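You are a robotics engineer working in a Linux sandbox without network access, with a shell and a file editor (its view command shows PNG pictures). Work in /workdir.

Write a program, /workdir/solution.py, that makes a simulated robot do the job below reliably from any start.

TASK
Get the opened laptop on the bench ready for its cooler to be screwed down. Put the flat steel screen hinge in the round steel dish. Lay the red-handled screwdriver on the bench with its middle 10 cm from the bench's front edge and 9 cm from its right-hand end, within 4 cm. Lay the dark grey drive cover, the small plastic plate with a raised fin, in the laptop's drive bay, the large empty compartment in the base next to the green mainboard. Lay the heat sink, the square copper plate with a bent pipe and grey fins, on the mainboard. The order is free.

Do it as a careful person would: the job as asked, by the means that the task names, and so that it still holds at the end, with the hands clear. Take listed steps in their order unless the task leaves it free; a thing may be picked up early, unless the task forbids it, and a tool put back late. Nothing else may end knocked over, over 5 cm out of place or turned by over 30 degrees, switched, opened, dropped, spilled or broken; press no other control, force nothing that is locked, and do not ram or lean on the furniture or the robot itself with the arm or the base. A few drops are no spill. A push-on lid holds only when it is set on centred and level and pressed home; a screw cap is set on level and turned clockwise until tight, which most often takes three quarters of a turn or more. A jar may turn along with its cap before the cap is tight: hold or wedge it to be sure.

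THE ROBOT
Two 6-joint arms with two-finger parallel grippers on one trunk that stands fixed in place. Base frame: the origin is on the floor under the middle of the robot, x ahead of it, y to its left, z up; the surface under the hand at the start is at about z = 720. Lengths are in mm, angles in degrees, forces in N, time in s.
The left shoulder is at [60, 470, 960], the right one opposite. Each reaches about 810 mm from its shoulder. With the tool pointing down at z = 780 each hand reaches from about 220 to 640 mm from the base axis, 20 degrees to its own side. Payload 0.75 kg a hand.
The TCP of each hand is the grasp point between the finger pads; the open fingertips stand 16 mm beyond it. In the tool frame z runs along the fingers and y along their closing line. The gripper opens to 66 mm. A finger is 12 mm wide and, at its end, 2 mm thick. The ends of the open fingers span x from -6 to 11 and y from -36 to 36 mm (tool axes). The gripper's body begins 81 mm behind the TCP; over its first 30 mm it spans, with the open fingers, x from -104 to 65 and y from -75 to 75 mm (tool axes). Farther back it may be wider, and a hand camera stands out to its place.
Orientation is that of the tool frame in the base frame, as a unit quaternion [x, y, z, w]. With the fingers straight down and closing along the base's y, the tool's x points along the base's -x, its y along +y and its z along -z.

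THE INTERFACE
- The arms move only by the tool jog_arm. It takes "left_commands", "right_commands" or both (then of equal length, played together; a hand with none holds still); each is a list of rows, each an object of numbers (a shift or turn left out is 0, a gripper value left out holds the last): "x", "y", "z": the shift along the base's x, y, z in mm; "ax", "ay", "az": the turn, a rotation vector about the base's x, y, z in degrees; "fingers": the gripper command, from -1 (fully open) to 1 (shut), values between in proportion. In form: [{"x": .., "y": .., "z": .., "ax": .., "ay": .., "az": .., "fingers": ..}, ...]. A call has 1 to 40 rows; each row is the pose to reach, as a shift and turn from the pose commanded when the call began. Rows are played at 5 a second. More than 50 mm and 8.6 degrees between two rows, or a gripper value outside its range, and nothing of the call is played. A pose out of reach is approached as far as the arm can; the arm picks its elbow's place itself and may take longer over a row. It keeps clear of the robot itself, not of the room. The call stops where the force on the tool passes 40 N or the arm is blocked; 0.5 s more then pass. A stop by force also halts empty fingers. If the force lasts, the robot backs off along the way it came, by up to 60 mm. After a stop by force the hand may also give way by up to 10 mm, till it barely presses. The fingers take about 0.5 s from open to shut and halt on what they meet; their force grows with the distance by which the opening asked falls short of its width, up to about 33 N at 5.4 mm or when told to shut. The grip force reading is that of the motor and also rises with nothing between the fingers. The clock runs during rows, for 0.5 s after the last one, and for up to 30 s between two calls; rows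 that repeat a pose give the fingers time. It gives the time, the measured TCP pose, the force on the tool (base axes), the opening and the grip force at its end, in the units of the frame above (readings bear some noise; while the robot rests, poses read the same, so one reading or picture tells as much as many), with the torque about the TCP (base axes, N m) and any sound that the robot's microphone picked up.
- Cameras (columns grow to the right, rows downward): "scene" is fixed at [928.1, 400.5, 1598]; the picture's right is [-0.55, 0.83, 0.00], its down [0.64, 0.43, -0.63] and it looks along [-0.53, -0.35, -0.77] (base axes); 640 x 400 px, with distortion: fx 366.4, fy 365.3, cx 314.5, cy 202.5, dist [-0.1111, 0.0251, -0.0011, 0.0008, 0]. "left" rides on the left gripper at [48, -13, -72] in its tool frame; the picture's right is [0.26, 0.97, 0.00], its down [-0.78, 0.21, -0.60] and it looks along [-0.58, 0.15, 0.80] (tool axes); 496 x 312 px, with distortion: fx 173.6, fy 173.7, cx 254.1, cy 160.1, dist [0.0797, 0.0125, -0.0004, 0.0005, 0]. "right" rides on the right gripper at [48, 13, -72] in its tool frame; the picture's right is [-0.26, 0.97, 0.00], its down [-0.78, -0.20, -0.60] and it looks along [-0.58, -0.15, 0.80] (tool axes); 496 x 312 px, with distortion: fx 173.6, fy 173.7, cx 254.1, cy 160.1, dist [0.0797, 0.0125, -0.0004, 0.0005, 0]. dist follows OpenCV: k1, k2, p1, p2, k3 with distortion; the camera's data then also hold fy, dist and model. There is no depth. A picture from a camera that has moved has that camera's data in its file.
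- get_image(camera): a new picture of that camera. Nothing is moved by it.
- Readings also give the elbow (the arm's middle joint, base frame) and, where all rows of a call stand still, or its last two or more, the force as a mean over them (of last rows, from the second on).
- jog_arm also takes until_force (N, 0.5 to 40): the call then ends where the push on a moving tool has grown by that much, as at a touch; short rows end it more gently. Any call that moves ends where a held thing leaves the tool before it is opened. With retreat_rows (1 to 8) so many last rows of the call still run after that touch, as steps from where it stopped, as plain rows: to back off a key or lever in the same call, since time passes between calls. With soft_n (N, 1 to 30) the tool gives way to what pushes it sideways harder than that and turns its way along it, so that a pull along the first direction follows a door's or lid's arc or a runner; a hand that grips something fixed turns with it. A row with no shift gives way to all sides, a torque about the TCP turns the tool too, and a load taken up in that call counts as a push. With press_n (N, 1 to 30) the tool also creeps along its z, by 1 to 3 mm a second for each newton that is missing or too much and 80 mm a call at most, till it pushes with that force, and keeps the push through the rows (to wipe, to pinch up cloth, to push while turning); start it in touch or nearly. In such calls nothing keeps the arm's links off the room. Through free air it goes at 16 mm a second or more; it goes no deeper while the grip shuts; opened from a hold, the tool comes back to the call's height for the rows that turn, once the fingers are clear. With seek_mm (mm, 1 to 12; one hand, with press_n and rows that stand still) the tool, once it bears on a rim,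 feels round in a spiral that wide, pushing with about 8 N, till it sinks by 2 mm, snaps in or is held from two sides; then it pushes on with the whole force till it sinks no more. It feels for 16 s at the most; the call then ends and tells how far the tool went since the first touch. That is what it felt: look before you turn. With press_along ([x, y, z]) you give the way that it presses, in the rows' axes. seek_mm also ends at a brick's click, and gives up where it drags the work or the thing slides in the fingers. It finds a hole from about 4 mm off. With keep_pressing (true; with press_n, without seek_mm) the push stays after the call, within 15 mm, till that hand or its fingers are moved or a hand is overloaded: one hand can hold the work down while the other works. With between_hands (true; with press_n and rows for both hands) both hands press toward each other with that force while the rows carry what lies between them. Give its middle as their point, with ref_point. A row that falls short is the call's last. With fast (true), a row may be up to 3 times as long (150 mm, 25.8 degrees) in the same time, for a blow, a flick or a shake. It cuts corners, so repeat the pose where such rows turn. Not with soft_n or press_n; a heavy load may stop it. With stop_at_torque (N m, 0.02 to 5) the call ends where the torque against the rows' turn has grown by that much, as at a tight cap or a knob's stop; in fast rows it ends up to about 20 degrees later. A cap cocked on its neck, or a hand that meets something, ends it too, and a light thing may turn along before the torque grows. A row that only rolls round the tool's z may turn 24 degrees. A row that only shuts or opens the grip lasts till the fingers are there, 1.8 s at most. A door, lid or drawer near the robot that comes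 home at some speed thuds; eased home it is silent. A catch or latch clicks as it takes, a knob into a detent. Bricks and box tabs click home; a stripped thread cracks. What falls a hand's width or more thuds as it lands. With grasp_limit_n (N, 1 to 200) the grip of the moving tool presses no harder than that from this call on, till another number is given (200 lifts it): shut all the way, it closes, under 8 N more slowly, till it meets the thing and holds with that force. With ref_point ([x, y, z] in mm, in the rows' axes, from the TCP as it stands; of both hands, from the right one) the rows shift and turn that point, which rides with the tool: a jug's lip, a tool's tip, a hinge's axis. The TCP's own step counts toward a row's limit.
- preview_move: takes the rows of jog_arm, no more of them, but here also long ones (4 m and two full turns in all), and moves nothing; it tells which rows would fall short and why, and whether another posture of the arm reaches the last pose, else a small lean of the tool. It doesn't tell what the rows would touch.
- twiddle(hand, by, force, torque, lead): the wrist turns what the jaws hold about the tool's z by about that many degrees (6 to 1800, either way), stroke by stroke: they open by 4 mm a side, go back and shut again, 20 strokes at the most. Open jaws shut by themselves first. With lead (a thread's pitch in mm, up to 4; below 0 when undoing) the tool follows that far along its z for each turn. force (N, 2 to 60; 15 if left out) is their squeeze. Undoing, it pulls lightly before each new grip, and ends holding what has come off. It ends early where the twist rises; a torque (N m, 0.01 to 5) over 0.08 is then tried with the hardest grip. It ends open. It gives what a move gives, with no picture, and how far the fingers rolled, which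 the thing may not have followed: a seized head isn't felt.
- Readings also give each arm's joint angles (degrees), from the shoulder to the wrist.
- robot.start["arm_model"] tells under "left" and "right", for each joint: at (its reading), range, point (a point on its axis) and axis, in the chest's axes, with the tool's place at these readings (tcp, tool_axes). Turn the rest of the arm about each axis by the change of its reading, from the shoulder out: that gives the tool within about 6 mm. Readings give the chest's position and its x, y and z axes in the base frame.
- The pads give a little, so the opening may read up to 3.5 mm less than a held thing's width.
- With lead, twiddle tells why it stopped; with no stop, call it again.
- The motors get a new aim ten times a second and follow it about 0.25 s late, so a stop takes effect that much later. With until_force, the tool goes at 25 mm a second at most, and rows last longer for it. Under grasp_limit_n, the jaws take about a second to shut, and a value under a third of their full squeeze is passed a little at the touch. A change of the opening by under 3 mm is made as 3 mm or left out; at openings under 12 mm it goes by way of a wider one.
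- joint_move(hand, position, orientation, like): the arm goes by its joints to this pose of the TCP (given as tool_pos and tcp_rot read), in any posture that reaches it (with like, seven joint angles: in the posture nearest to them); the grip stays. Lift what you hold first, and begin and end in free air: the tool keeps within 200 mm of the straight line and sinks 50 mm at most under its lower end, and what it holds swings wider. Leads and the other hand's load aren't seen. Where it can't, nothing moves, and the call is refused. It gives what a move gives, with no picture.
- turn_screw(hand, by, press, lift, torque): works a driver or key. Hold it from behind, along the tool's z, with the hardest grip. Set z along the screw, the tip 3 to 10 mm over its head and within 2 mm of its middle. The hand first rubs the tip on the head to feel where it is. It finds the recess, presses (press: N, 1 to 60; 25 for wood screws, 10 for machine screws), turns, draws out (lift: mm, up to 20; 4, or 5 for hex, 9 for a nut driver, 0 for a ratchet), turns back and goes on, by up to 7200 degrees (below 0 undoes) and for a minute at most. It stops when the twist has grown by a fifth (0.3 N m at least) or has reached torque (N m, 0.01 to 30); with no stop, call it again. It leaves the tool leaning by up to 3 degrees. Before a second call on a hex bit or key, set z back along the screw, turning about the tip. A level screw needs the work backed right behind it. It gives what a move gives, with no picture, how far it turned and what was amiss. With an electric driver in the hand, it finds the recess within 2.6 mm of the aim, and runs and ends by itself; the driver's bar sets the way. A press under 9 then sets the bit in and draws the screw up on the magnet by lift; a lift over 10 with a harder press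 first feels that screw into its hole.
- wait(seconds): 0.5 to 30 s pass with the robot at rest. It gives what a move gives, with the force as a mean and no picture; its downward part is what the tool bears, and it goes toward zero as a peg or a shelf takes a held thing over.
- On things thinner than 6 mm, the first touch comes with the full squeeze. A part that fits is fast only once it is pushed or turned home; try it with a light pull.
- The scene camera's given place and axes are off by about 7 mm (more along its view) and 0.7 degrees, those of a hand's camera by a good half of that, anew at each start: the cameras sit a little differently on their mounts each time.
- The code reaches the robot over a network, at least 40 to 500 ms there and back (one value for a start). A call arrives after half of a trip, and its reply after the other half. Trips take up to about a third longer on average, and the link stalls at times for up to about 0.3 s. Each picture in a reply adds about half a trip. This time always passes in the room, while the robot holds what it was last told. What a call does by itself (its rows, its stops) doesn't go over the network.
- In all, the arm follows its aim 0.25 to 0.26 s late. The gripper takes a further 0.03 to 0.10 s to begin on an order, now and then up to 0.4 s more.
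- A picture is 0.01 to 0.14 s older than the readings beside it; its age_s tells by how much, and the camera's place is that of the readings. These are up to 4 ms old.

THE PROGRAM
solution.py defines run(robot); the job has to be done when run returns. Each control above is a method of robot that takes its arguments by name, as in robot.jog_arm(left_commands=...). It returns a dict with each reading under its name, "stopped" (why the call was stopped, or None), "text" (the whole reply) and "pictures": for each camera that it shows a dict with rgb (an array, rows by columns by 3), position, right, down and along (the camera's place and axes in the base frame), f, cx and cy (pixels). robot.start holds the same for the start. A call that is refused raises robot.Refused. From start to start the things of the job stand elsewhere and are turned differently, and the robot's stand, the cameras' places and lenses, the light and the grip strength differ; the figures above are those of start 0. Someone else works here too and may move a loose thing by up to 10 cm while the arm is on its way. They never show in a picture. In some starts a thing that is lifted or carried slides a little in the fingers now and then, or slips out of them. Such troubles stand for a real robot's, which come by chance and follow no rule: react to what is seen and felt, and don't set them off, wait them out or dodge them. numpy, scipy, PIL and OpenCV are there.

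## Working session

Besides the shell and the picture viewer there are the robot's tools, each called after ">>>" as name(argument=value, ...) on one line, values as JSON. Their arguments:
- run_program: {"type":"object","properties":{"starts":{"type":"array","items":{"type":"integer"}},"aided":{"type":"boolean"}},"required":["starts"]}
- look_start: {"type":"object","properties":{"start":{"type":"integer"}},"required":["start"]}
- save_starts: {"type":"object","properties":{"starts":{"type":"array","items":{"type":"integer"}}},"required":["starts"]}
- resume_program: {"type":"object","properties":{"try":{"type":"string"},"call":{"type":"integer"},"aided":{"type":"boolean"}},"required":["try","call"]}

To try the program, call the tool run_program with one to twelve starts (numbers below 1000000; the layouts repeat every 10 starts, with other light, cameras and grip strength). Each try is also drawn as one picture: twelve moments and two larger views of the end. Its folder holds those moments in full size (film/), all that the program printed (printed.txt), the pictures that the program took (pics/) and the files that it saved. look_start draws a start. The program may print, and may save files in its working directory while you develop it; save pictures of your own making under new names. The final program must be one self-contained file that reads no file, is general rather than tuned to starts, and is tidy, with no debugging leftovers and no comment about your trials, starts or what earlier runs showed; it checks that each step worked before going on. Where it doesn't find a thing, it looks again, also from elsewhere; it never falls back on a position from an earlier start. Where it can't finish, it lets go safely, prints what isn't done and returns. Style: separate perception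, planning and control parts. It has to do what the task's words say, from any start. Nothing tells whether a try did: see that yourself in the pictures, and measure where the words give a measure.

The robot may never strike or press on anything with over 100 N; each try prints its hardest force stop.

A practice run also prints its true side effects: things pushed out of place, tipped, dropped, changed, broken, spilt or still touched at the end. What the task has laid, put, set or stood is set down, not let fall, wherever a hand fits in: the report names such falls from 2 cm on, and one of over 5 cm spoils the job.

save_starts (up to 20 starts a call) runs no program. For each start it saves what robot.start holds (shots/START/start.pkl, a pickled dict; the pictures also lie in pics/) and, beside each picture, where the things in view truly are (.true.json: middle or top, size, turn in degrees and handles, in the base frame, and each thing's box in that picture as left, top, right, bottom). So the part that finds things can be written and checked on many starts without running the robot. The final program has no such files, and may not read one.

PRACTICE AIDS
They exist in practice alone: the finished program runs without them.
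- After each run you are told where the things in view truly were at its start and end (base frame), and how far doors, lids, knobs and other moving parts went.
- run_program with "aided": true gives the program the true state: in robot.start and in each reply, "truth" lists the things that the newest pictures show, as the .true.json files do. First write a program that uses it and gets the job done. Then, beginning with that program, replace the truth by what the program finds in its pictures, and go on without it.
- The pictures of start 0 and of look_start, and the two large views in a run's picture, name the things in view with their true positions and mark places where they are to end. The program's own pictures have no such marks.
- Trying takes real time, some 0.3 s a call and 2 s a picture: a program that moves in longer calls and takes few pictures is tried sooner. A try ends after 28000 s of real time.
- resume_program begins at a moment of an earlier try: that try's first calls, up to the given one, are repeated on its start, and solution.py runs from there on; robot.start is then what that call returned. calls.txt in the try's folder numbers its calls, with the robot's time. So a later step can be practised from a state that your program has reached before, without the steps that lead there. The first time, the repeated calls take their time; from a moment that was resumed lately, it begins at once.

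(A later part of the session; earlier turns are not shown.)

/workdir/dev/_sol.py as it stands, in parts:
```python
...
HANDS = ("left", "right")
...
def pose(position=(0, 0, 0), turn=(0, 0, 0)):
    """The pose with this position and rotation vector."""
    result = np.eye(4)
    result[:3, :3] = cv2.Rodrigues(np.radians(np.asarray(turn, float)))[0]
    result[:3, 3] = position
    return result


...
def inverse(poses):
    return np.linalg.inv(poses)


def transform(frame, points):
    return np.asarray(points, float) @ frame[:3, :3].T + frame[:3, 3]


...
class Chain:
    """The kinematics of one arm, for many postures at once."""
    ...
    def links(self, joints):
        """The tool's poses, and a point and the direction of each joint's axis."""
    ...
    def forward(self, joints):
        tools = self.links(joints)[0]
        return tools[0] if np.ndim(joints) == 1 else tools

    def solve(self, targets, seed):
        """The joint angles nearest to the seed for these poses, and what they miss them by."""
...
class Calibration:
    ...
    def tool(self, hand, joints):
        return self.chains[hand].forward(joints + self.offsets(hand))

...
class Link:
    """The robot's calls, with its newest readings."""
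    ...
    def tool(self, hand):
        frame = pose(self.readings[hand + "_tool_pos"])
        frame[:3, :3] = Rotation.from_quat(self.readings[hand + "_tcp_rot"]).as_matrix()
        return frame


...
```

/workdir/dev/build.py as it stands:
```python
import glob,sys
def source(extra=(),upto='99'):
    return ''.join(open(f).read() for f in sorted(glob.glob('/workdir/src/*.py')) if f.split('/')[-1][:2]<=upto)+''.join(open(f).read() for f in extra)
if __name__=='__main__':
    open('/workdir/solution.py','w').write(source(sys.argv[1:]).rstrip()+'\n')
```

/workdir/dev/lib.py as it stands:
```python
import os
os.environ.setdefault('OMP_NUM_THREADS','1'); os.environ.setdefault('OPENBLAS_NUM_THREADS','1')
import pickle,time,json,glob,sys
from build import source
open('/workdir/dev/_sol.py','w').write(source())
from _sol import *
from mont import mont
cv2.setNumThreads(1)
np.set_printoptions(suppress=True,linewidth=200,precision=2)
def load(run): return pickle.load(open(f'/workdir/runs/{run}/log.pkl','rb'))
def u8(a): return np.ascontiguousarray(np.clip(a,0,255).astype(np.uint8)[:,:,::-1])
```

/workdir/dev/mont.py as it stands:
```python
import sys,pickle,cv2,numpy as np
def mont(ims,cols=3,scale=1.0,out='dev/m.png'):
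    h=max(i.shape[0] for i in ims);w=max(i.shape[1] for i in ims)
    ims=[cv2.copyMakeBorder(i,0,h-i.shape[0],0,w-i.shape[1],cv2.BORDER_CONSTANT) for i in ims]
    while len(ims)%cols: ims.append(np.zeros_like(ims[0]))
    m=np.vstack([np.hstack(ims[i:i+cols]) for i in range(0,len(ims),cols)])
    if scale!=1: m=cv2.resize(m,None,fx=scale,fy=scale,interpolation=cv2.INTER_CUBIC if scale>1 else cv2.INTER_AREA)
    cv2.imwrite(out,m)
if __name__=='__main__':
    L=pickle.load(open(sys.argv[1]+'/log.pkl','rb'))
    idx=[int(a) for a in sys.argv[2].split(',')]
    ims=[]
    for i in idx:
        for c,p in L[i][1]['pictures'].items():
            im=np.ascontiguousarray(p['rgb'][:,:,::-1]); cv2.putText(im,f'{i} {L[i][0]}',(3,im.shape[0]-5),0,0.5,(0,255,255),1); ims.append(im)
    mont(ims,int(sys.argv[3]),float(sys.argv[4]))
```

View /workdir/dev/m0.png

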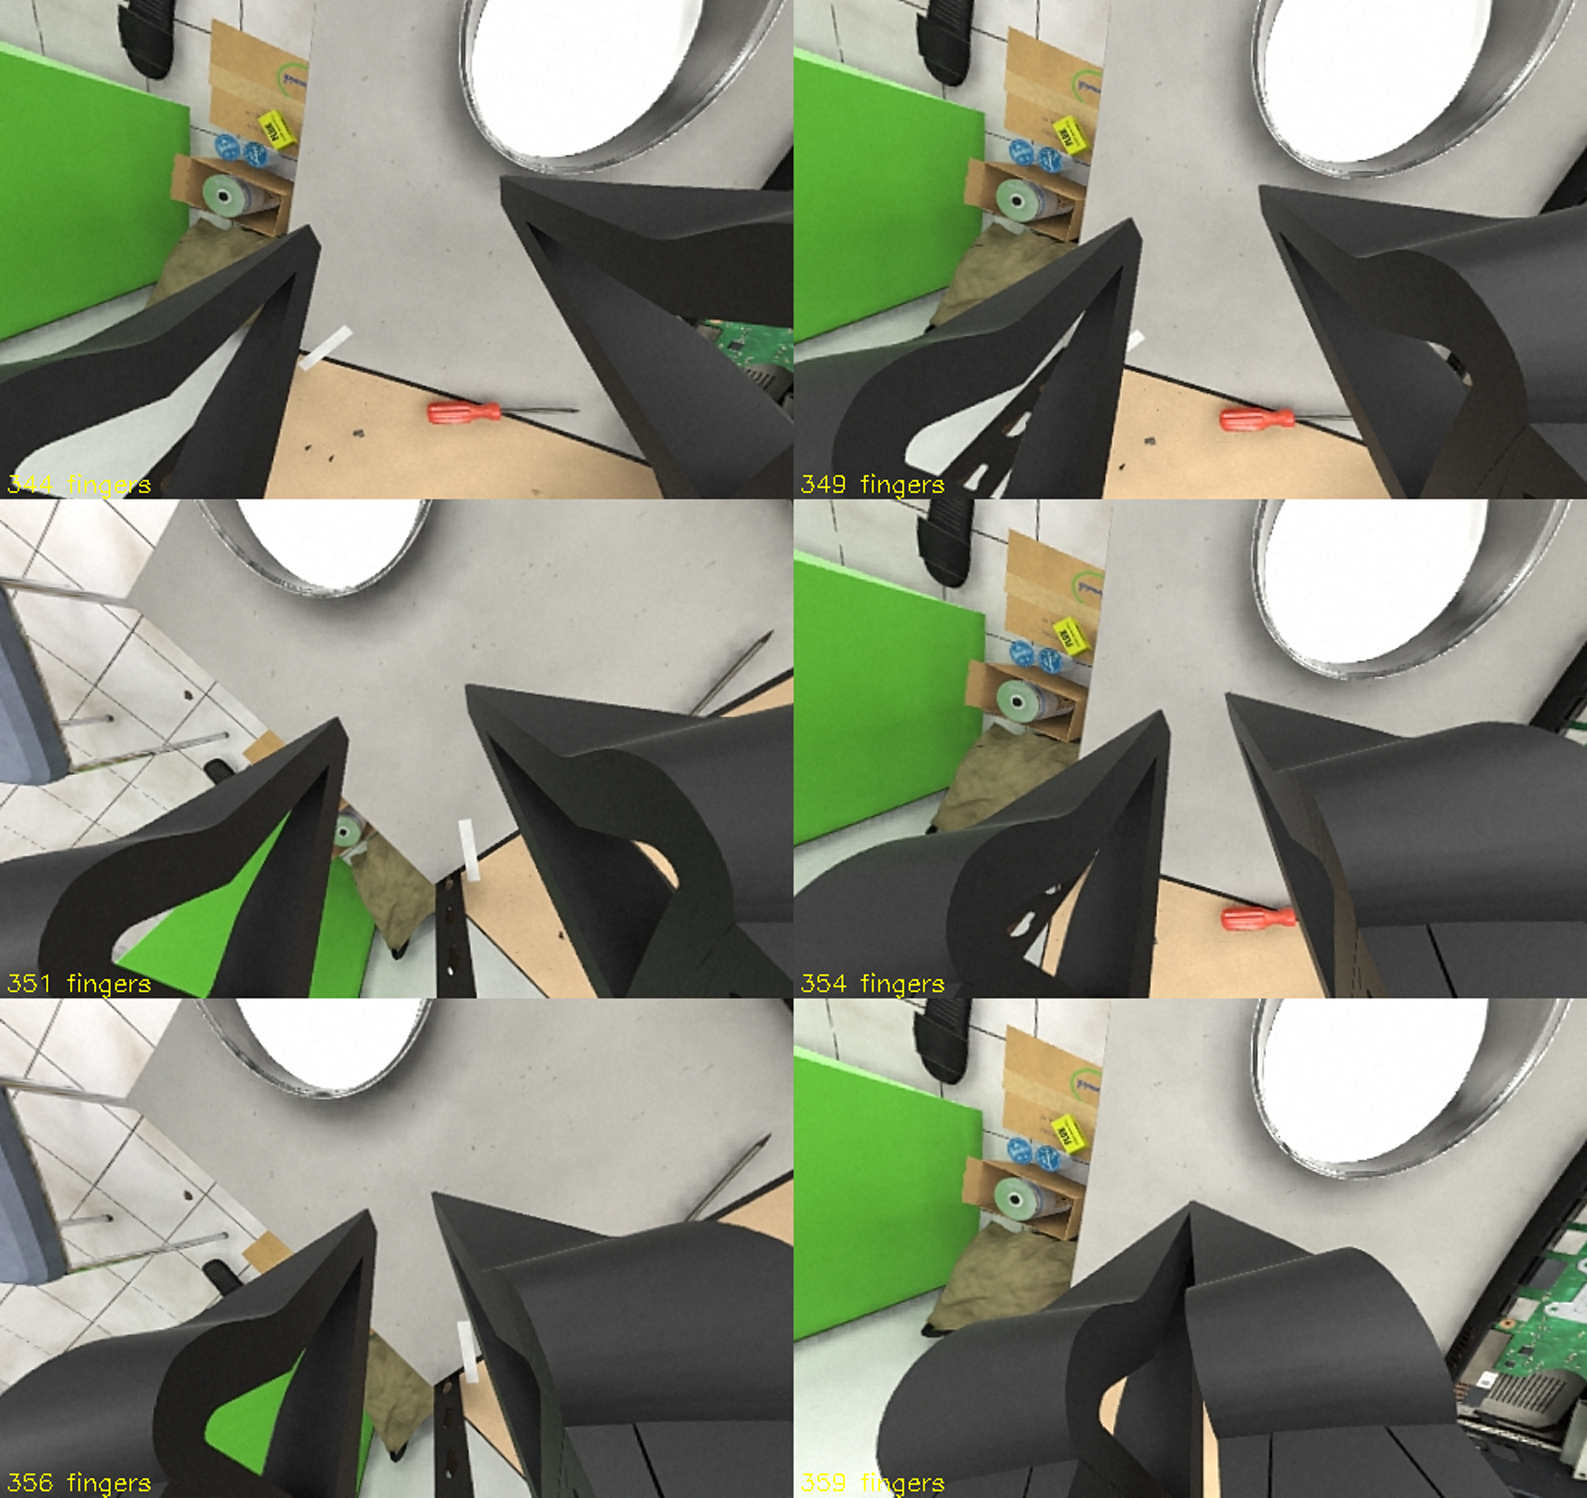

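View /workdir/dev/m1.png

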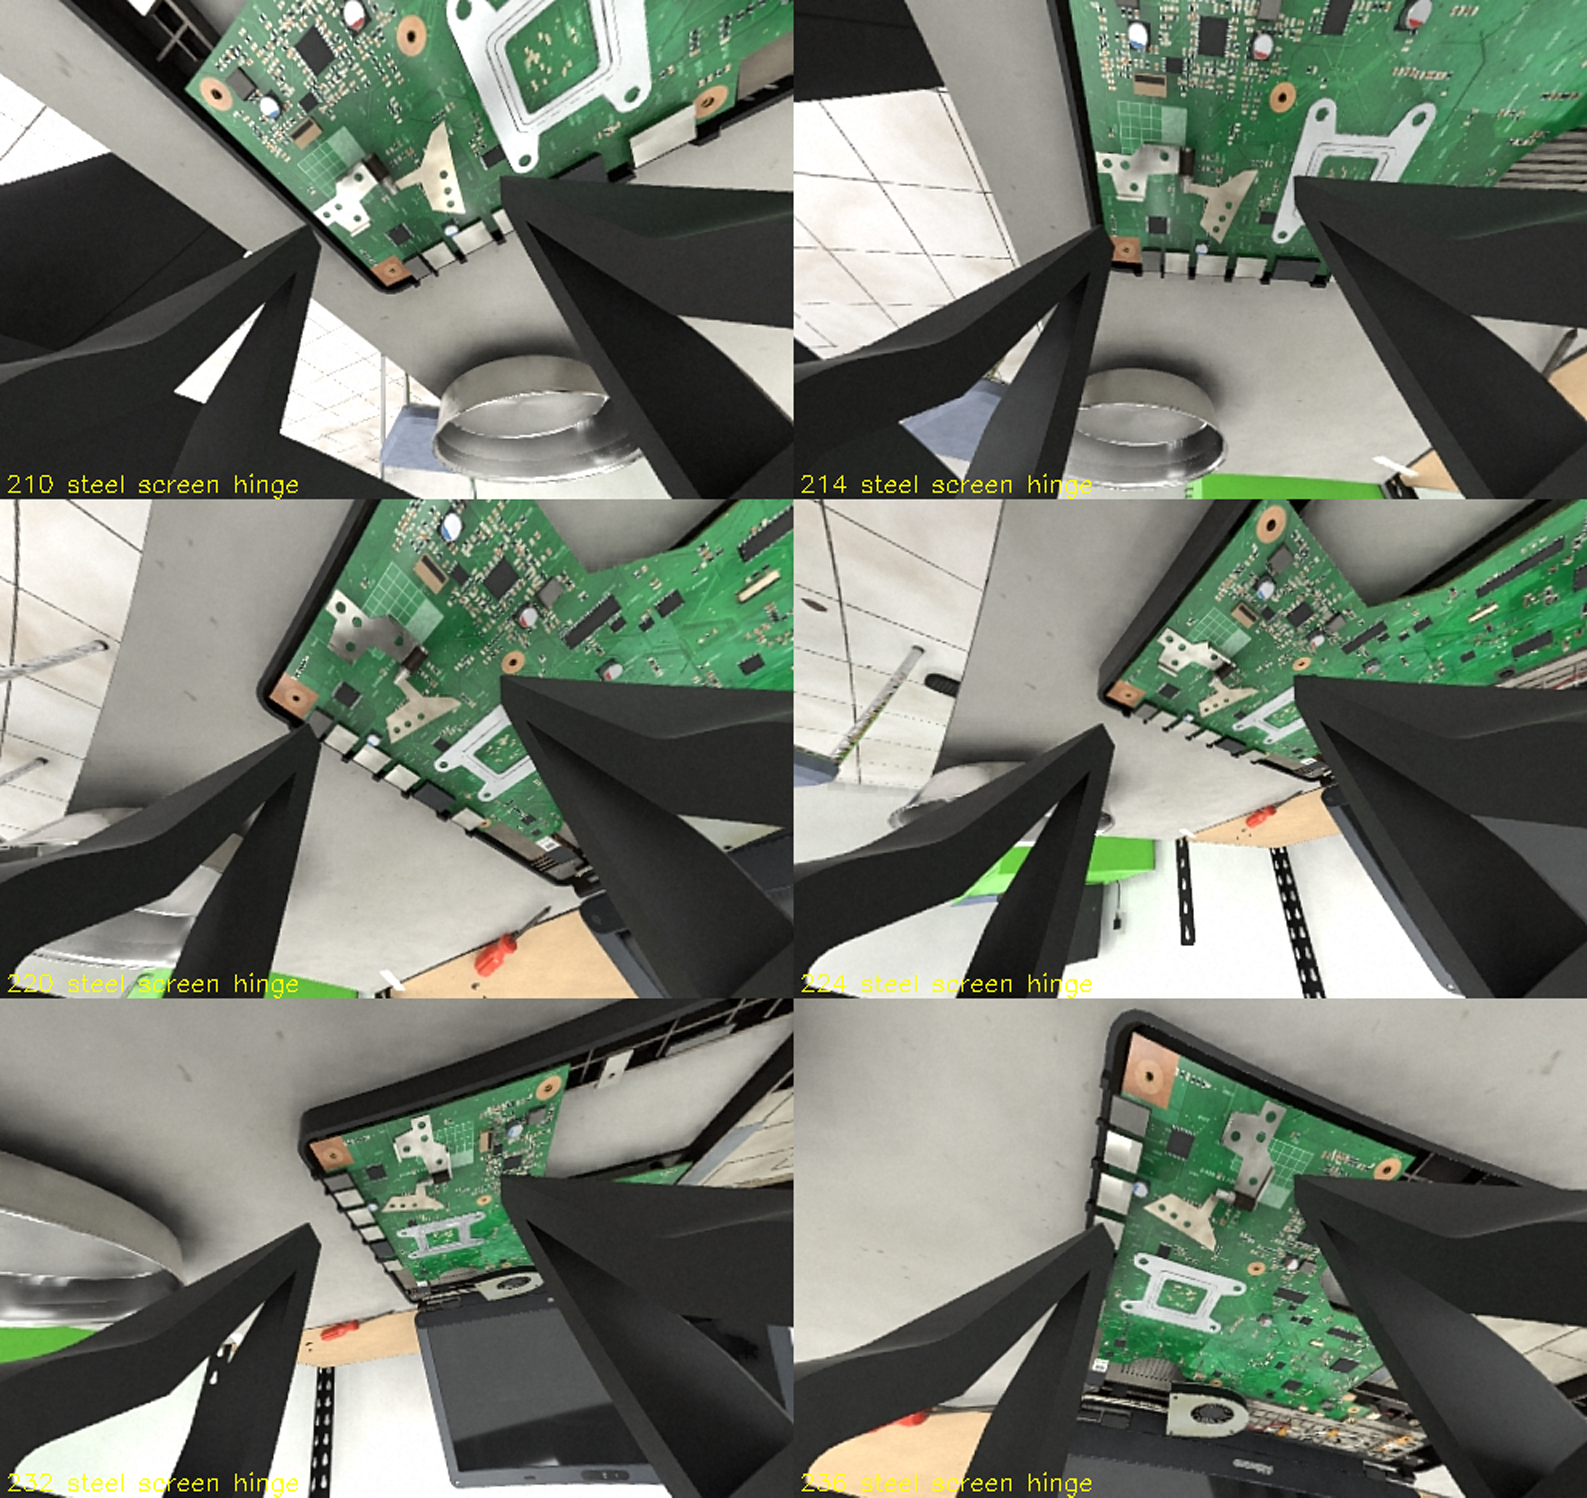

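View /workdir/dev/m2.png

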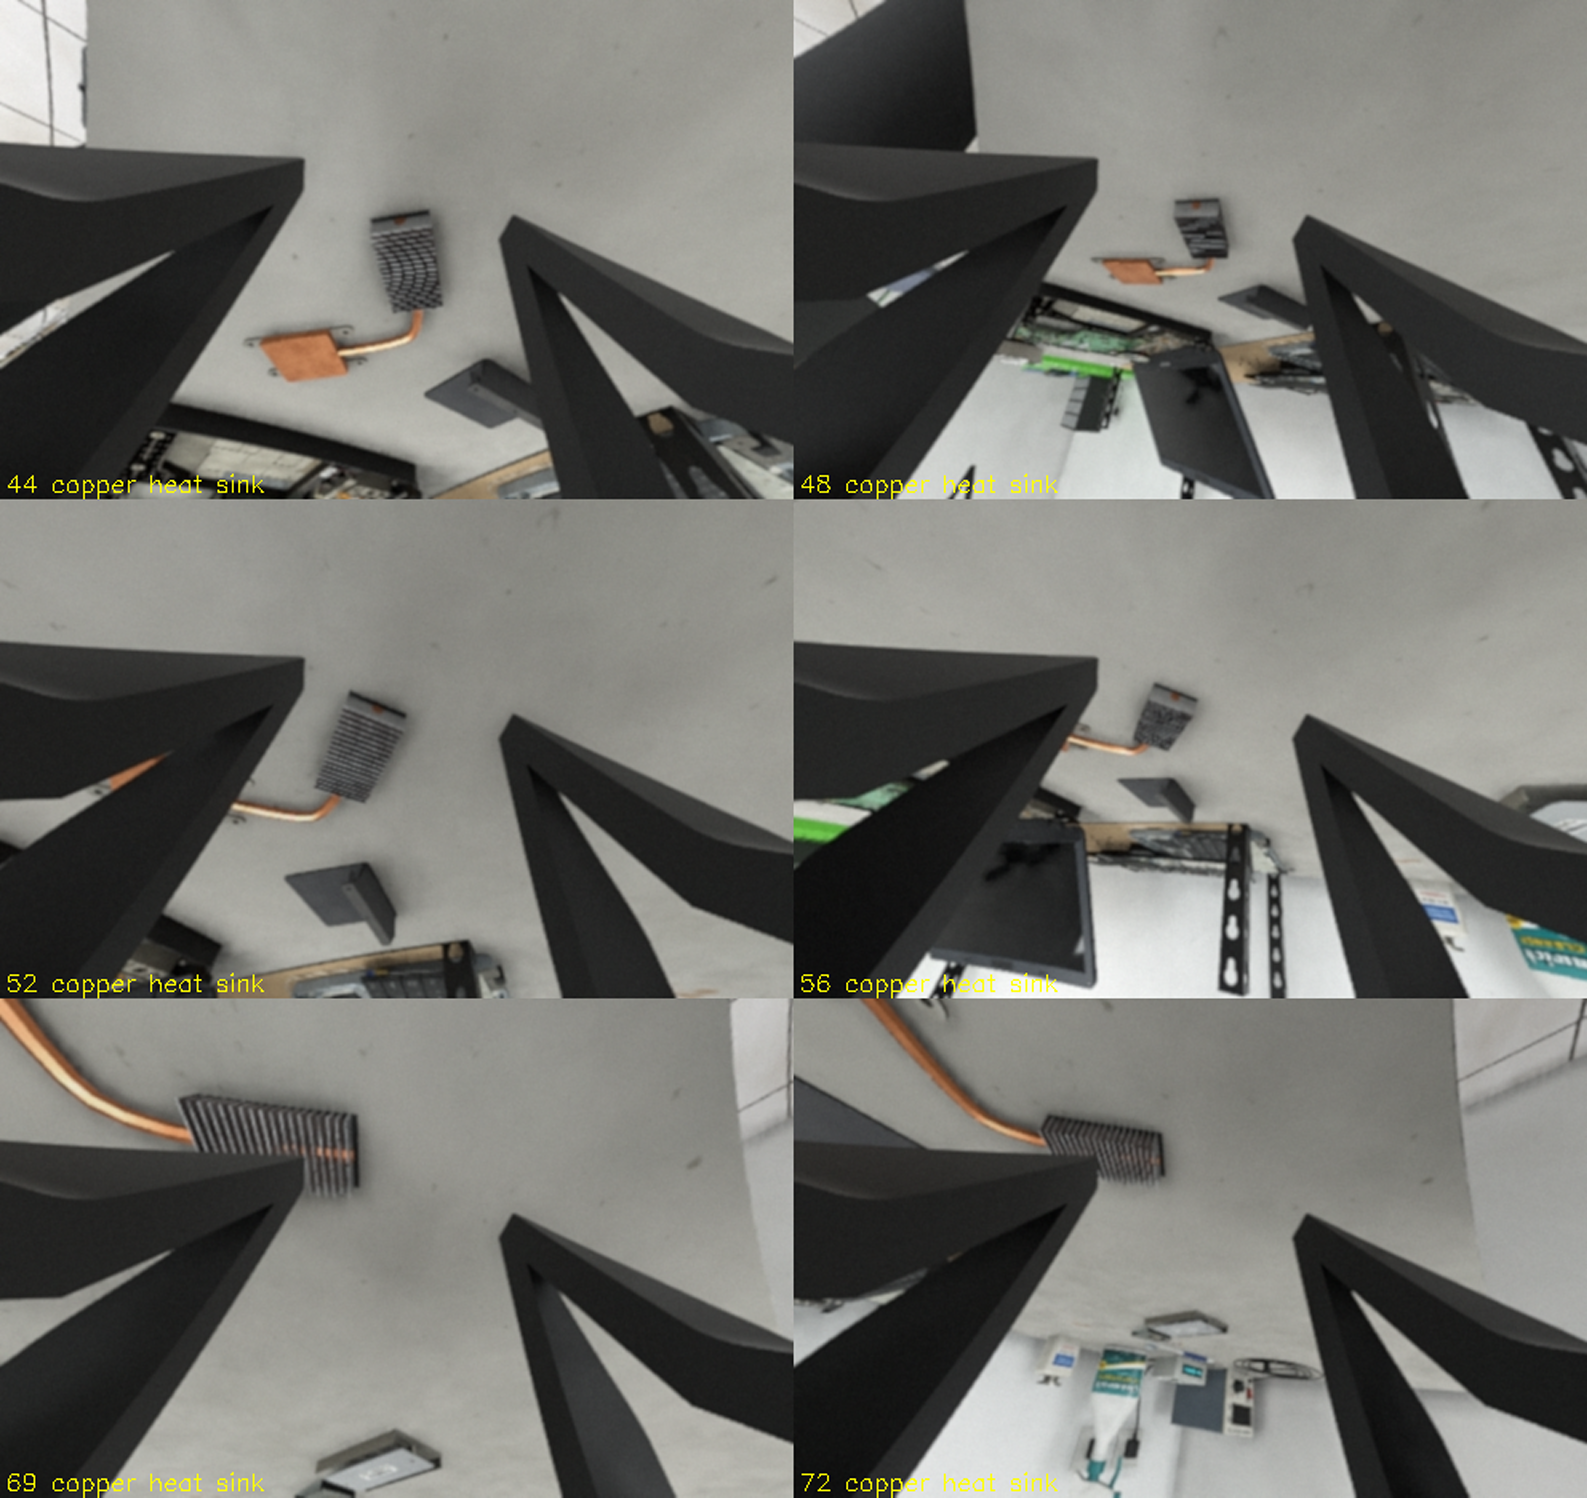

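View /workdir/dev/m.png

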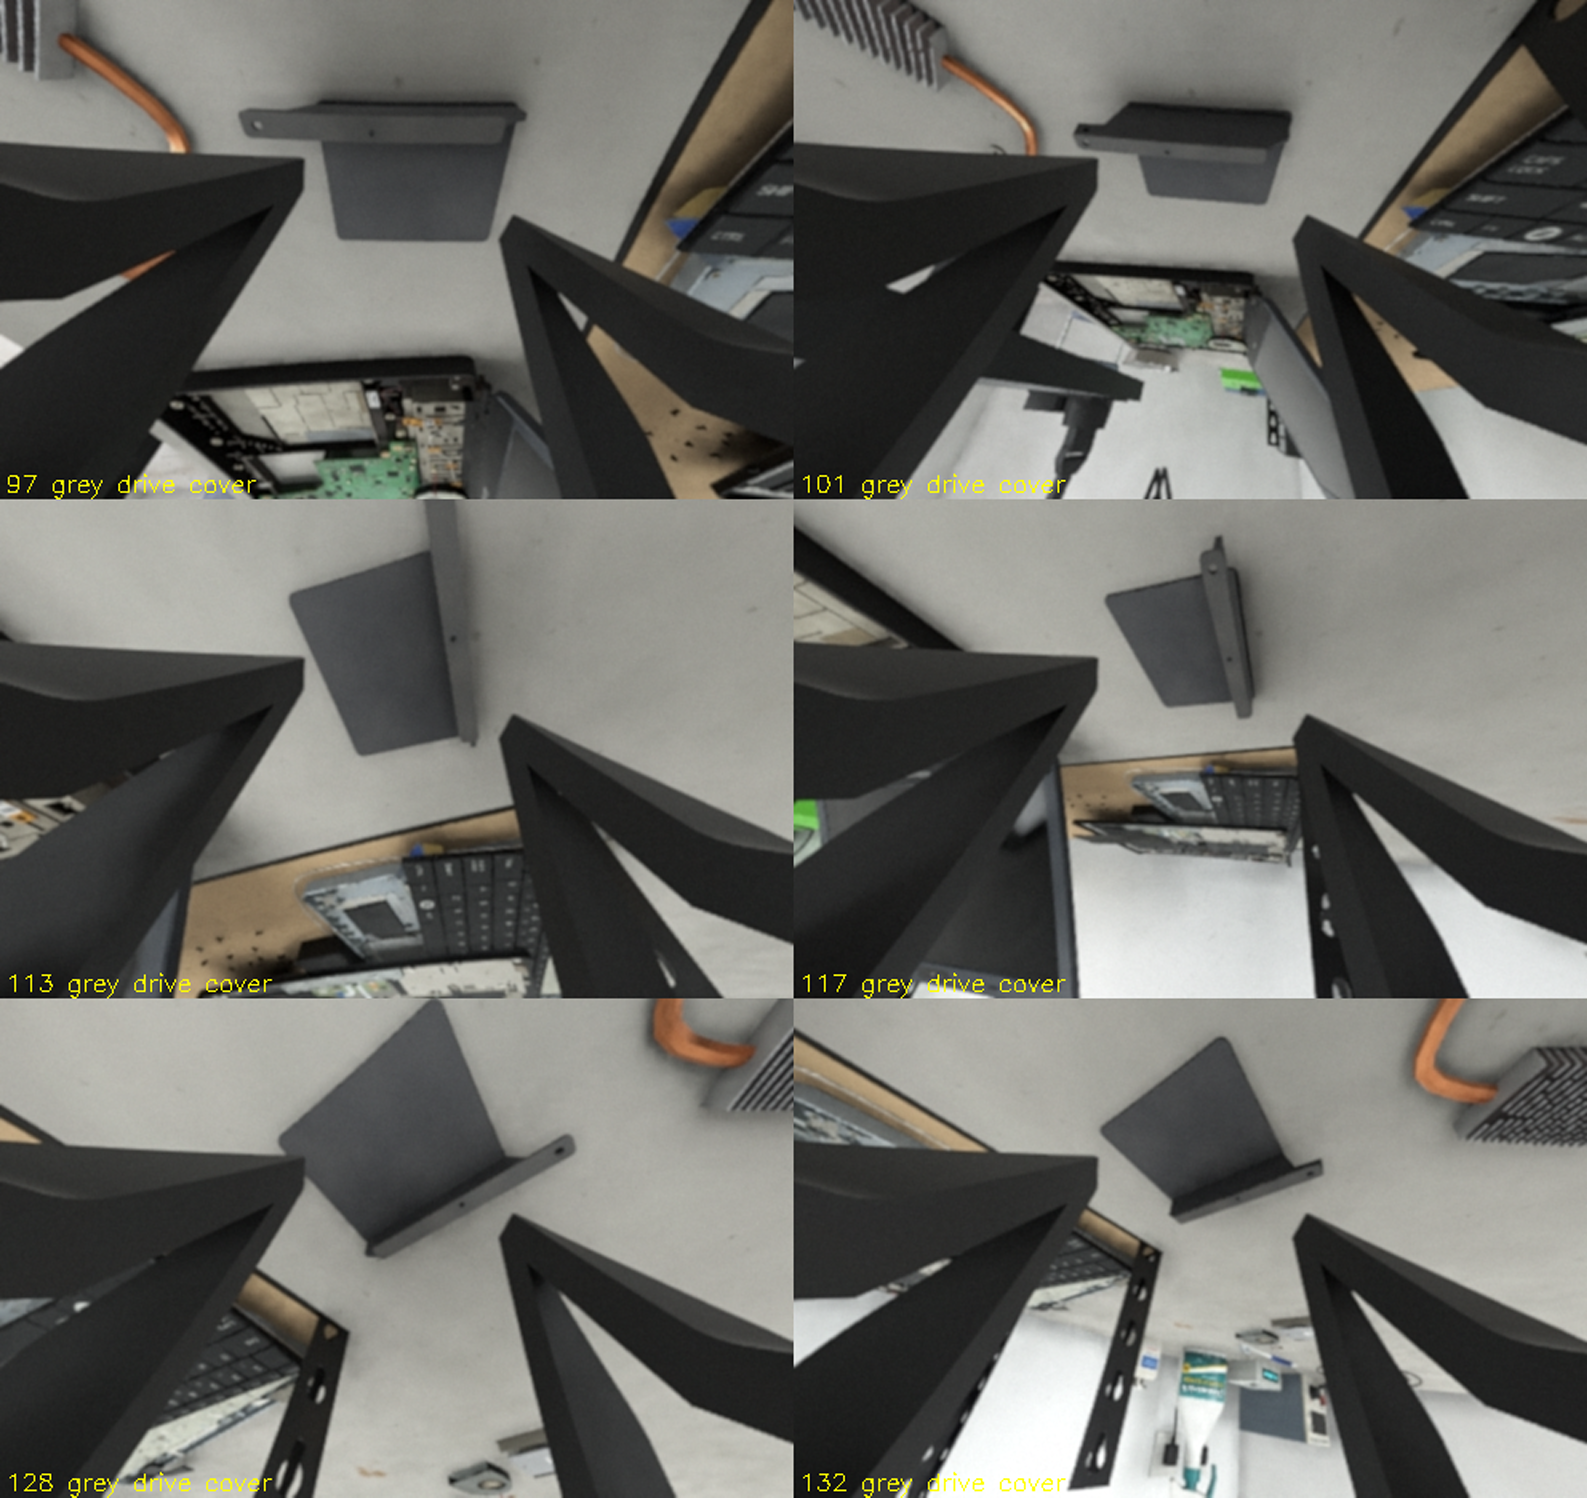

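```bash
cd /workdir/dev; cat > t20.py <<'E'
from lib import *
import matplotlib; matplotlib.use('Agg')
E
python3 t20.py 2>&1 | tail -1
cat > t20.py <<'E'
from lib import *
L=load(sys.argv[1]); st=L[0][1]
class R: start=st
link=Link(R)
chains={h:Chain(st['arm_model'][h],st['chest position']) for h in HANDS}
c=chains['left']; T,P,A=c.links(c.home); print(transform(inverse(T[0]),P[0]).round(1)); print((A[0]@T[0][:3,:3]).round(2)); print(c.limits, c.home)
cmd={h:link.tool(h) for h in HANDS}
def jr(h):
    a=np.array(link.readings[h+'_joint angles'])[Chain.MOVING]; return chains[h].solve(link.tool(h),a)[0][0]
qc={h:jr(h) for h in HANDS}; q={h:jr(h) for h in HANDS}
n=0
for i,(tag,r) in enumerate(L[1:],1):
    name,kw=r['call']
    if name!='jog_arm': continue
    link.readings=r
    for h in HANDS:
        rows=kw.get(h+'_commands')
        if not rows: continue
        w=rows[-1]; d=[w.get(k,0) for k in ('x','y','z','ax','ay','az')]
        new=pose(turn=d[3:])@cmd[h]; new[:3,3]=cmd[h][:3,3]+d[:3]; cmd[h]=new
        q1=jr(h); c1,m=chains[h].solve(new,q1); c1=c1[0]
        if int(sys.argv[2])<=i<int(sys.argv[3]): print(i,h[0],len(rows),'q',q1[1:3].round(0),'dq',(q1-q[h]).round(2),'lead',(c1-q1).round(2),r['stopped'] or '', '' if m[0]<0.1 else m[0].round(1))
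        q[h]=q1; qc[h]=c1
E
python3 t20.py 007_start2 0 75
```

```text
ModuleNotFoundError: No module named 'matplotlib'
[[ 303.5  262.9  141.9]
 [ 304.   263.4   93.9]
 [ 226.4  196.7 -194.3]
 [  75.4   65.5 -198. ]
 [  -0.1   -0.  -199.7]
 [  -0.     0.1  -95. ]]
[[-0.01 -0.01  1.  ]
 [-0.66  0.76  0.  ]
 [-0.66  0.76  0.  ]
 [ 0.76  0.66  0.02]
 [-0.66  0.76  0.  ]
 [-0.    0.   -1.  ]]
[[-175.  175.]
 [-104.   70.]
 [   2.  178.]
 [-175.  175.]
 [-105.  126.]
 [-175.  175.]] [41.01  9.1  80.65 -0.05 91.07 40.91]
1 r 8 q [-13. 119.] dq [-29.45 -33.47  41.41   0.46  -8.91 -29.82] lead [ 0.   -0.52  1.06 -0.71 -0.99  0.47]  
2 l 6 q [33. 72.] dq [ 15.14  23.82  -8.96   0.01 -14.99  15.27] lead [-0.01  0.98 -1.61  0.22  0.17 -0.1 ]  
3 l 1 q [33. 70.] dq [-0.13  0.05 -1.37  0.04  0.24 -0.14] lead [-0.21 -1.01 -1.34  0.32  0.44 -0.35]  
4 l 1 q [33. 71.] dq [-0.04 -0.02  0.76  0.29 -0.14 -0.1 ] lead [-0.24 -1.14 -0.98  0.12  0.84 -0.33]  
6 l 8 q [32. 85.] dq [ -2.06  -0.89  14.17  -1.16 -13.73 -54.19] lead [ 0.24  0.76 -0.4  -0.98 -0.07  0.5 ]  
7 l 1 q [32. 86.] dq [ 0.5  -0.01  0.22 -1.62 -1.12  1.17] lead [ 0.41  0.82 -0.56 -0.85  0.25  0.73]  
8 l 1 q [32. 85.] dq [ 0.15  0.05 -0.09  0.35  0.14  0.08] lead [ 0.43  0.85 -1.6  -0.81  0.62  0.88]  
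10 l 16 q [41. 74.] dq [  7.45   8.57 -11.06  -9.75   7.17 111.43] lead [-0.23  0.72 -1.31  0.89  0.12 -0.73]  
11 l 1 q [41. 76.] dq [-0.23 -0.05  1.38  1.11 -2.52 -0.64] lead [-0.53 -1.25 -0.12  1.31 -0.67 -1.02]  
12 l 1 q [40. 77.] dq [-0.33 -0.65  0.91  0.6  -0.76 -0.4 ] lead [-0.5  -1.88  0.07  1.12 -0.66 -0.91]  
14 l 8 q [26. 89.] dq [-12.54 -13.76  12.44  17.45   1.44 -49.2 ] lead [-0.44 -1.14 -0.43  0.79  0.69 -0.99]  
15 l 1 q [26. 90.] dq [-0.06 -0.22  1.01 -0.88 -0.76 -0.36] lead [-0.04 -1.01 -0.65  0.33  0.45 -0.29]  
16 l 1 q [26. 90.] dq [ 0.31 -0.03 -0.36 -0.52  0.03  0.55] lead [ 0.05  0.99 -1.36  0.36  0.17 -0.31]  
18 l 8 q [41. 76.] dq [ 11.06  14.82 -13.28  -6.89  -4.47 -26.21] lead [ 0.26  1.3  -2.35 -0.51  0.87 -0.14]  
19 l 1 q [41. 76.] dq [ 0.38  0.1  -0.38 -1.32  0.05  0.38] lead [ 0.26  1.34 -2.47 -0.33  1.33  0.46]  
21 l 14 q [40. 75.] dq [-5.02 -0.95 -0.99 -5.19  8.85 97.25] lead [-0.52 -1.9  -0.15  0.96 -1.03 -0.19]  
22 l 1 q [38. 77.] dq [-0.45 -1.73  1.69  1.02 -3.53  0.33] lead [-0.68 -2.01  0.49  1.57 -1.2  -1.21]  
23 l 1 q [38. 77.] dq [-0.33 -0.11  0.47  0.98 -0.28 -1.19] lead [-0.51 -2.03  0.64  1.16 -1.04 -1.03]  
25 l 12 q [36. 80.] dq [ -2.    -1.64   3.03   5.33  -3.48 -83.83] lead [-0.14 -1.14 -1.05  0.27  0.78 -0.86]  
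26 l 12 q [34. 84.] dq [ -1.21  -1.95   3.48   3.2   -4.76 -83.9 ] lead [ 0.32 -1.84  0.36 -1.09 -1.16  0.7 ]  
27 l 1 q [33. 86.] dq [ 0.69 -1.47  2.72 -1.76 -3.71  1.38] lead [ 0.59 -1.57  0.06 -1.69 -0.9   1.79]  
28 l 1 q [33. 86.] dq [ 0.27  0.02 -0.02 -0.79 -0.01  1.34] lead [ 0.59  0.38 -0.99 -1.39 -0.38  1.46]  
30 l 12 q [33. 76.] dq [  1.53  -0.41 -10.85  -4.48  16.72  84.1 ] lead [ 0.14 -0.53 -1.72 -0.07  0.96  0.53]  
31 l 12 q [ -9. 134.] dq [-55.8  -41.37  58.57   3.49 -18.94 -56.73] lead [-0.03  0.05  0.17 -0.89 -0.7   0.61]  
33 l 16 q [ 13. 138.] dq [  -3.3    21.39    4.19    3.38  -21.99 -117.12] lead [ 0.51  1.12  0.98 -0.95 -3.53  1.36]  
34 l 1 q [ 13. 140.] dq [ 2.21  0.65  1.37 -5.44 -5.06  7.27] lead [ 0.62  1.4   1.33 -1.71 -3.93  2.01]  
35 l 1 q [ 14. 140.] dq [ 0.31  0.32  0.48 -0.25 -0.9   0.39] lead [ 0.39  1.21  1.23 -0.94 -3.41  1.01]  
37 l 6 q [ 21. 125.] dq [-21.43   7.28 -15.57  23.92  28.38 -38.91] lead [-0.05  0.71  0.18  1.   -2.21 -1.16]  
38 l 1 q [ 21. 124.] dq [ 0.14 -0.07 -0.35 -0.71  0.48  0.36] lead [ 0.15 -1.22  0.37  0.59 -2.34 -0.82]  
39 l 1 q [ 21. 125.] dq [-0.14 -0.08  0.27 -0.55 -0.31  0.31] lead [-0.05 -1.19  1.19  0.76 -2.52 -0.8 ]  
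41 l 12 q [ 13. 140.] dq [ 21.36  -7.55  15.28 -23.19 -26.91  77.8 ] lead [ 1.2  -0.05  0.79 -3.82 -2.76  4.92]  
42 l 1 q [ 14. 140.] dq [ 0.15  0.35  0.39  0.39 -1.42  0.82] lead [ 0.73  1.59  0.61 -2.99 -2.39  3.67]  
43 l 1 q [ 13. 140.] dq [-0.3  -0.16 -0.21  0.6   0.24 -1.01] lead [ 0.7  -0.24 -0.24 -2.66 -2.21  3.26]  
45 l 10 q [ 12. 141.] dq [-28.81  -1.36   1.24  41.46  13.24 -64.17] lead [ 0.05 -0.66  1.31  2.68 -2.31 -2.65]  
46 l 1 q [ 12. 142.] dq [-0.69 -0.13  0.27  0.58  0.06 -1.13] lead [ 0.28 -0.52  1.18  1.75 -2.88 -2.  ]  
47 l 1 q [ 12. 142.] dq [-0.03  0.33  0.06 -0.69 -0.27  0.2 ] lead [ 0.65  1.13  0.01  1.47 -2.74 -1.42]  
49 l 15 q [ 14. 140.] dq [ 29.53   1.69  -1.82 -42.04 -11.89 100.13] lead [ 1.21  1.72  0.36 -3.78 -1.9   4.68]  
50 l 1 q [ 14. 140.] dq [ 0.21 -0.16  0.33 -0.2  -1.03  0.88] lead [ 1.01 -0.11  0.37 -2.85 -1.94  3.67]  
51 l 1 q [ 13. 140.] dq [-0.1  -0.52  0.05  0.83 -0.14 -0.74] lead [ 0.77  0.09  0.32 -2.43 -1.83  3.09]  
53 l 14 q [  3. 157.] dq [-26.79  -9.86  16.64  72.79  -1.84 -95.53] lead [ 1.14  0.42  1.06  7.77 -2.47 -6.91]  
54 l 1 q [  4. 157.] dq [ 0.02  0.26  0.58  0.13 -0.99 -0.4 ] lead [ 1.01  2.16  0.69  7.42 -2.03 -6.82]  
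55 l 1 q [  4. 157.] dq [-0.21  0.15 -0.14 -0.11  0.31 -0.06] lead [ 1.06  1.96 -0.25  6.79 -1.87 -6.07]  
57 l 10 q [ 10. 146.] dq [ 12.24   6.02 -11.57 -40.88   3.13  69.63] lead [ 1.51  1.75 -0.92 -1.57 -1.64  2.43]  
58 l 9 q [ 14. 140.] dq [ 14.82   4.12  -5.97 -32.72  -0.19  61.5 ] lead [ 1.03  1.85 -1.15 -2.68 -0.51  3.5 ]  
59 l 1 q [ 14. 140.] dq [ 0.09 -0.04 -0.09  0.54  0.03  0.18] lead [ 0.63 -0.08  0.06 -2.1  -0.87  2.71]  
60 l 1 q [ 13. 140.] dq [-0.27 -0.69  0.77  0.59 -0.65 -0.9 ] lead [ 0.6   0.17 -0.21 -2.06 -0.53  2.75]  
62 l 6 q [ -3. 166.] dq [ -2.33 -15.81  25.52 -11.64 -34.84  10.17] lead [ 1.07  1.8   0.16  7.5  -2.39 -6.61]  
63 l 1 q [ -2. 166.] dq [-1.04  0.68  0.34 -4.55 -1.54  2.84] lead [ 1.78  3.06 -0.19 10.25 -1.58 -8.4 ]  
64 l 1 q [ -2. 166.] dq [ 0.25  0.38 -0.27  1.26  0.52 -0.6 ] lead [  2.18   3.05  -1.02  12.12  -1.39 -10.04]  
66 l 6 q [  1. 160.] dq [  3.03   3.05  -6.24  29.98   9.66 -18.12] lead [  0.87  14.33 -21.3  -17.5   27.02  44.46]  
67 l 6 q [  3. 159.] dq [-0.1   1.4  -1.18  2.68  1.19 -0.53] lead [ -3.64  27.6  -41.27  -9.57  50.41  56.99]  
68 l 6 q [ 14. 140.] dq [  0.46  10.66 -18.32 -19.63  25.27  43.37] lead [ -9.39  30.89 -42.32  18.21  45.7   29.  ]  
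70 l 15 q [  2. 159.] dq [ 24.58 -11.7   18.57 -76.15  -4.82  96.98] lead [-24.99  20.85 -31.54  93.69  18.8  -63.28]  
71 l 1 q [  2. 159.] dq [ 0.06  0.64  0.54 -2.79 -0.05  3.75] lead [-25.49  21.61 -31.88  95.74  18.62 -66.16]  
73 l 12 q [ 14. 140.] dq [-24.4   11.19 -19.03  79.9    4.64 -66.57] lead [-17.66  26.26 -30.83  36.3   33.41   5.19]  
74 l 1 q [ 13. 140.] dq [-0.71 -0.38 -0.54  1.23  0.59 -1.1 ] lead [-17.24  25.21 -30.36  35.85  33.32   5.51]  
```

```bash
cd /workdir/dev; cat > t21.py <<'E'
from lib import *
def seq(run,h,lo=0,hi=10**6):
    L=load(run); st=L[0][1]
    class R: start=st
    link=Link(R); ch=Chain(st['arm_model'][h],st['chest position'])
    def jr():
        a=np.array(link.readings[h+'_joint angles'])[Chain.MOVING]; return ch.solve(link.tool(h),a)[0][0]
    out=[]; q0=jr()
    for i,(tag,r) in enumerate(L[1:],1):
        if 'call' not in r or r['call'][0]!='jog_arm': continue
        kw=r['call'][1]; link.readings=r; rows=kw.get(h+'_commands')
        if not rows: continue
        if i>=hi or r['stopped']: break
        q=jr()
        if i>=lo: out.append((i,np.array([[w.get(k,0) for k in ('x','y','z','ax','ay','az')] for w in rows]),q,'short' in r['text']))
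        else: q0=q
    return ch,q0,out
def arms_(ch,q):
    T,P,A=ch.links(q); tip=T[:,:3,3]
    def lever(j,p): return np.einsum('ni,ni->n',np.cross(p-P[:,j],[0,0,-1.]),A[:,j])/500
    hand=0.5*(tip+P[:,4])
    g2=0.25*lever(1,P[:,2])+0.35*lever(1,P[:,4])+0.4*lever(1,hand)
    g3=0.35*lever(2,P[:,4])+0.4*lever(2,hand)
    z=0*g2
    return np.stack([z,g2,g3,0.4*lever(3,hand),0.4*lever(4,hand),z],1)
def fit(run,h,lo=0,hi=10**6,verbose=False):
    ch,q0,S=seq(run,h,lo,hi)
    def cmds(d0):
        c=ch.forward(q0+d0); T=[];idx=[];seeds=[];qq=q0
        for i,rows,q,_ in S:
            for k,d in enumerate(rows):
                n=pose(turn=d[3:])@c; n[:3,3]=c[:3,3]+d[:3]; T.append(n); seeds.append(qq+(q-qq)*(k+1)/len(rows))
            c=n; idx.append(len(T)-1); qq=q
        return np.array(T),idx,np.array(seeds)
    T,idx,seeds=cmds(np.zeros(6)); seeds=ch.solve(T,seeds)[0]; G=arms_(ch,seeds); Q=np.array([s[2] for s in S])
    cache={}
    def res(p):
        k=tuple(p[:6])
        if k not in cache: cache[k]=ch.solve(cmds(p[:6])[0],seeds)[0]
        qc=cache[k]; play=p[6:12]+np.abs(G)*[0,p[12],p[13],0,0,0]; mid=qc+G*[0,p[14],p[15],p[16],p[16],0]
        q=q0.copy(); out=[]; n=0
        for t in range(len(qc)):
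            q=np.clip(q,mid[t]-play[t],mid[t]+play[t])
            if t==idx[n]: out.append(q-Q[n]); q=Q[n].copy(); n+=1
        return np.array(out)
    p0=np.r_[np.zeros(6),0.17,0.6,0.4,0.2,0.25,0.2,0.5,0.5,0,0,0]
    r=least_squares(lambda p:np.r_[res(p).ravel(),(p-p0)*0.05],p0,loss='soft_l1',f_scale=0.1,max_nfev=20,diff_step=None)
    e=res(r.x); print(run,h[0],len(S),'d0',r.x[:6],'play',r.x[6:12],'load',r.x[12:14],'sag',r.x[14:],'rms',np.sqrt((e**2).mean(0)))
    if verbose:
        for s,x,g in zip(S,e,G[idx]): print(s[0],len(s[1]),x,g[1:3])
if __name__=='__main__':
    fit('007_start2','left',0,31,True); fit('007_start2','right',0,256); fit('007_start2','left',94,150)
    for r in ('005_start0','005_start2','005_start9','005_start18','006_start0','006_start3'):
        for h in HANDS:
            try: fit(r,h)
            except Exception as e: print(r,h,e)
E
time python3 t21.py
```

```text
007_start2 l 22 d0 [0. 0. 0. 0. 0. 0.] play [ 0.33 -2.32  0.62  0.87  0.63  0.75] load [4.36 0.34] sag [  0.38   1.97 -10.67] rms [0.28 0.23 0.52 0.78 0.71 0.69]
2 6 [-0.33 -0.17  0.02 -0.01  0.8  -0.85] [0.87 0.44]
3 1 [ 0.11 -0.05  0.31 -0.04 -0.22  0.14] [0.86 0.45]
4 1 [ 0.04  0.02 -0.76 -0.29  0.2   0.1 ] [0.86 0.44]
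6 8 [ 0.57  0.31 -0.38 -0.13  0.56  1.26] [0.82 0.4 ]
7 1 [ 0.08  0.01 -0.22 -0.02  0.87 -0.03] [0.82 0.4 ]
8 1 [ 0.11 -0.05 -0.04 -0.35 -0.02  0.13] [0.83 0.4 ]
10 16 [-0.56 -0.51  0.25  1.62 -0.46 -1.48] [0.89 0.41]
11 1 [-0.2   0.05 -0.08  0.32 -0.04 -0.26] [0.88 0.41]
12 1 [-0.17 -0.06  0.12  0.14 -0.04 -0.16] [0.87 0.41]
14 8 [-0.11  0.21 -0.38  0.03  0.09 -0.24] [0.77 0.41]
15 1 [ 0.06  0.22 -0.6   0.88  0.76  0.36] [0.77 0.41]
16 1 [-0.28  0.19  0.2   0.52 -0.03 -0.55] [0.78 0.41]
18 8 [-0.06  0.05 -0.79  0.33  1.48  0.61] [0.9  0.41]
19 1 [-0.06  0.08 -0.91  0.5   0.68 -0.29] [0.9  0.41]
21 14 [-0.2  -0.07  0.99  1.74 -1.62 -0.95] [0.87 0.41]
22 1 [-0.35 -0.22  0.54  0.64 -0.58 -0.46] [0.86 0.41]
23 1 [-0.18 -0.26  0.69  0.24 -0.41 -0.28] [0.86 0.41]
25 12 [ 0.19  0.6  -1.   -0.6   1.38 -0.11] [0.86 0.41]
26 12 [ 0.65 -0.2   0.41 -1.94 -0.63  1.45] [0.83 0.41]
27 1 [ 0.26  0.02  0.1  -0.83 -0.4   1.04] [0.82 0.41]
28 1 [ 0.26 -0.02  0.02 -0.54  0.01  0.7 ] [0.83 0.4 ]
30 12 [-0.19  0.35 -0.09  0.74  0.31 -0.22] [0.85 0.44]
007_start2 r 61 d0 [0. 0. 0. 0. 0. 0.] play [ 0.36  0.26 -0.61  1.01  0.82  0.51] load [1.08 3.51] sag [ 0.39  1.09 -6.7 ] rms [0.29 0.33 0.63 1.14 0.9  1.07]
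007_start2 l 42 d0 [0. 0. 0. 0. 0. 0.] play [0.54 0.33 1.37 1.36 1.3  0.58] load [ 1.3  -1.94] sag [  1.84  -2.81 -62.05] rms [0.28 0.32 0.53 0.92 0.95 1.14]
005_start0 left operands could not be broadcast together with remapped shapes [original->remapped]: (0,)  and requested shape (0,6)
005_start0 right operands could not be broadcast together with remapped shapes [original->remapped]: (0,)  and requested shape (0,6)
005_start2 left operands could not be broadcast together with remapped shapes [original->remapped]: (0,)  and requested shape (0,6)
005_start2 right operands could not be broadcast together with remapped shapes [original->remapped]: (0,)  and requested shape (0,6)
005_start9 left operands could not be broadcast together with remapped shapes [original->remapped]: (0,)  and requested shape (0,6)
005_start9 right operands could not be broadcast together with remapped shapes [original->remapped]: (0,)  and requested shape (0,6)
005_start18 left operands could not be broadcast together with remapped shapes [original->remapped]: (0,)  and requested shape (0,6)
005_start18 right operands could not be broadcast together with remapped shapes [original->remapped]: (0,)  and requested shape (0,6)
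006_start0 left operands could not be broadcast together with remapped shapes [original->remapped]: (0,)  and requested shape (0,6)
006_start0 right operands could not be broadcast together with remapped shapes [original->remapped]: (0,)  and requested shape (0,6)
006_start3 left operands could not be broadcast together with remapped shapes [original->remapped]: (0,)  and requested shape (0,6)
006_start3 right operands could not be broadcast together with remapped shapes [original->remapped]: (0,)  and requested shape (0,6)
real	0m3.849s
user	0m2.461s
sys	0m1.372s
```

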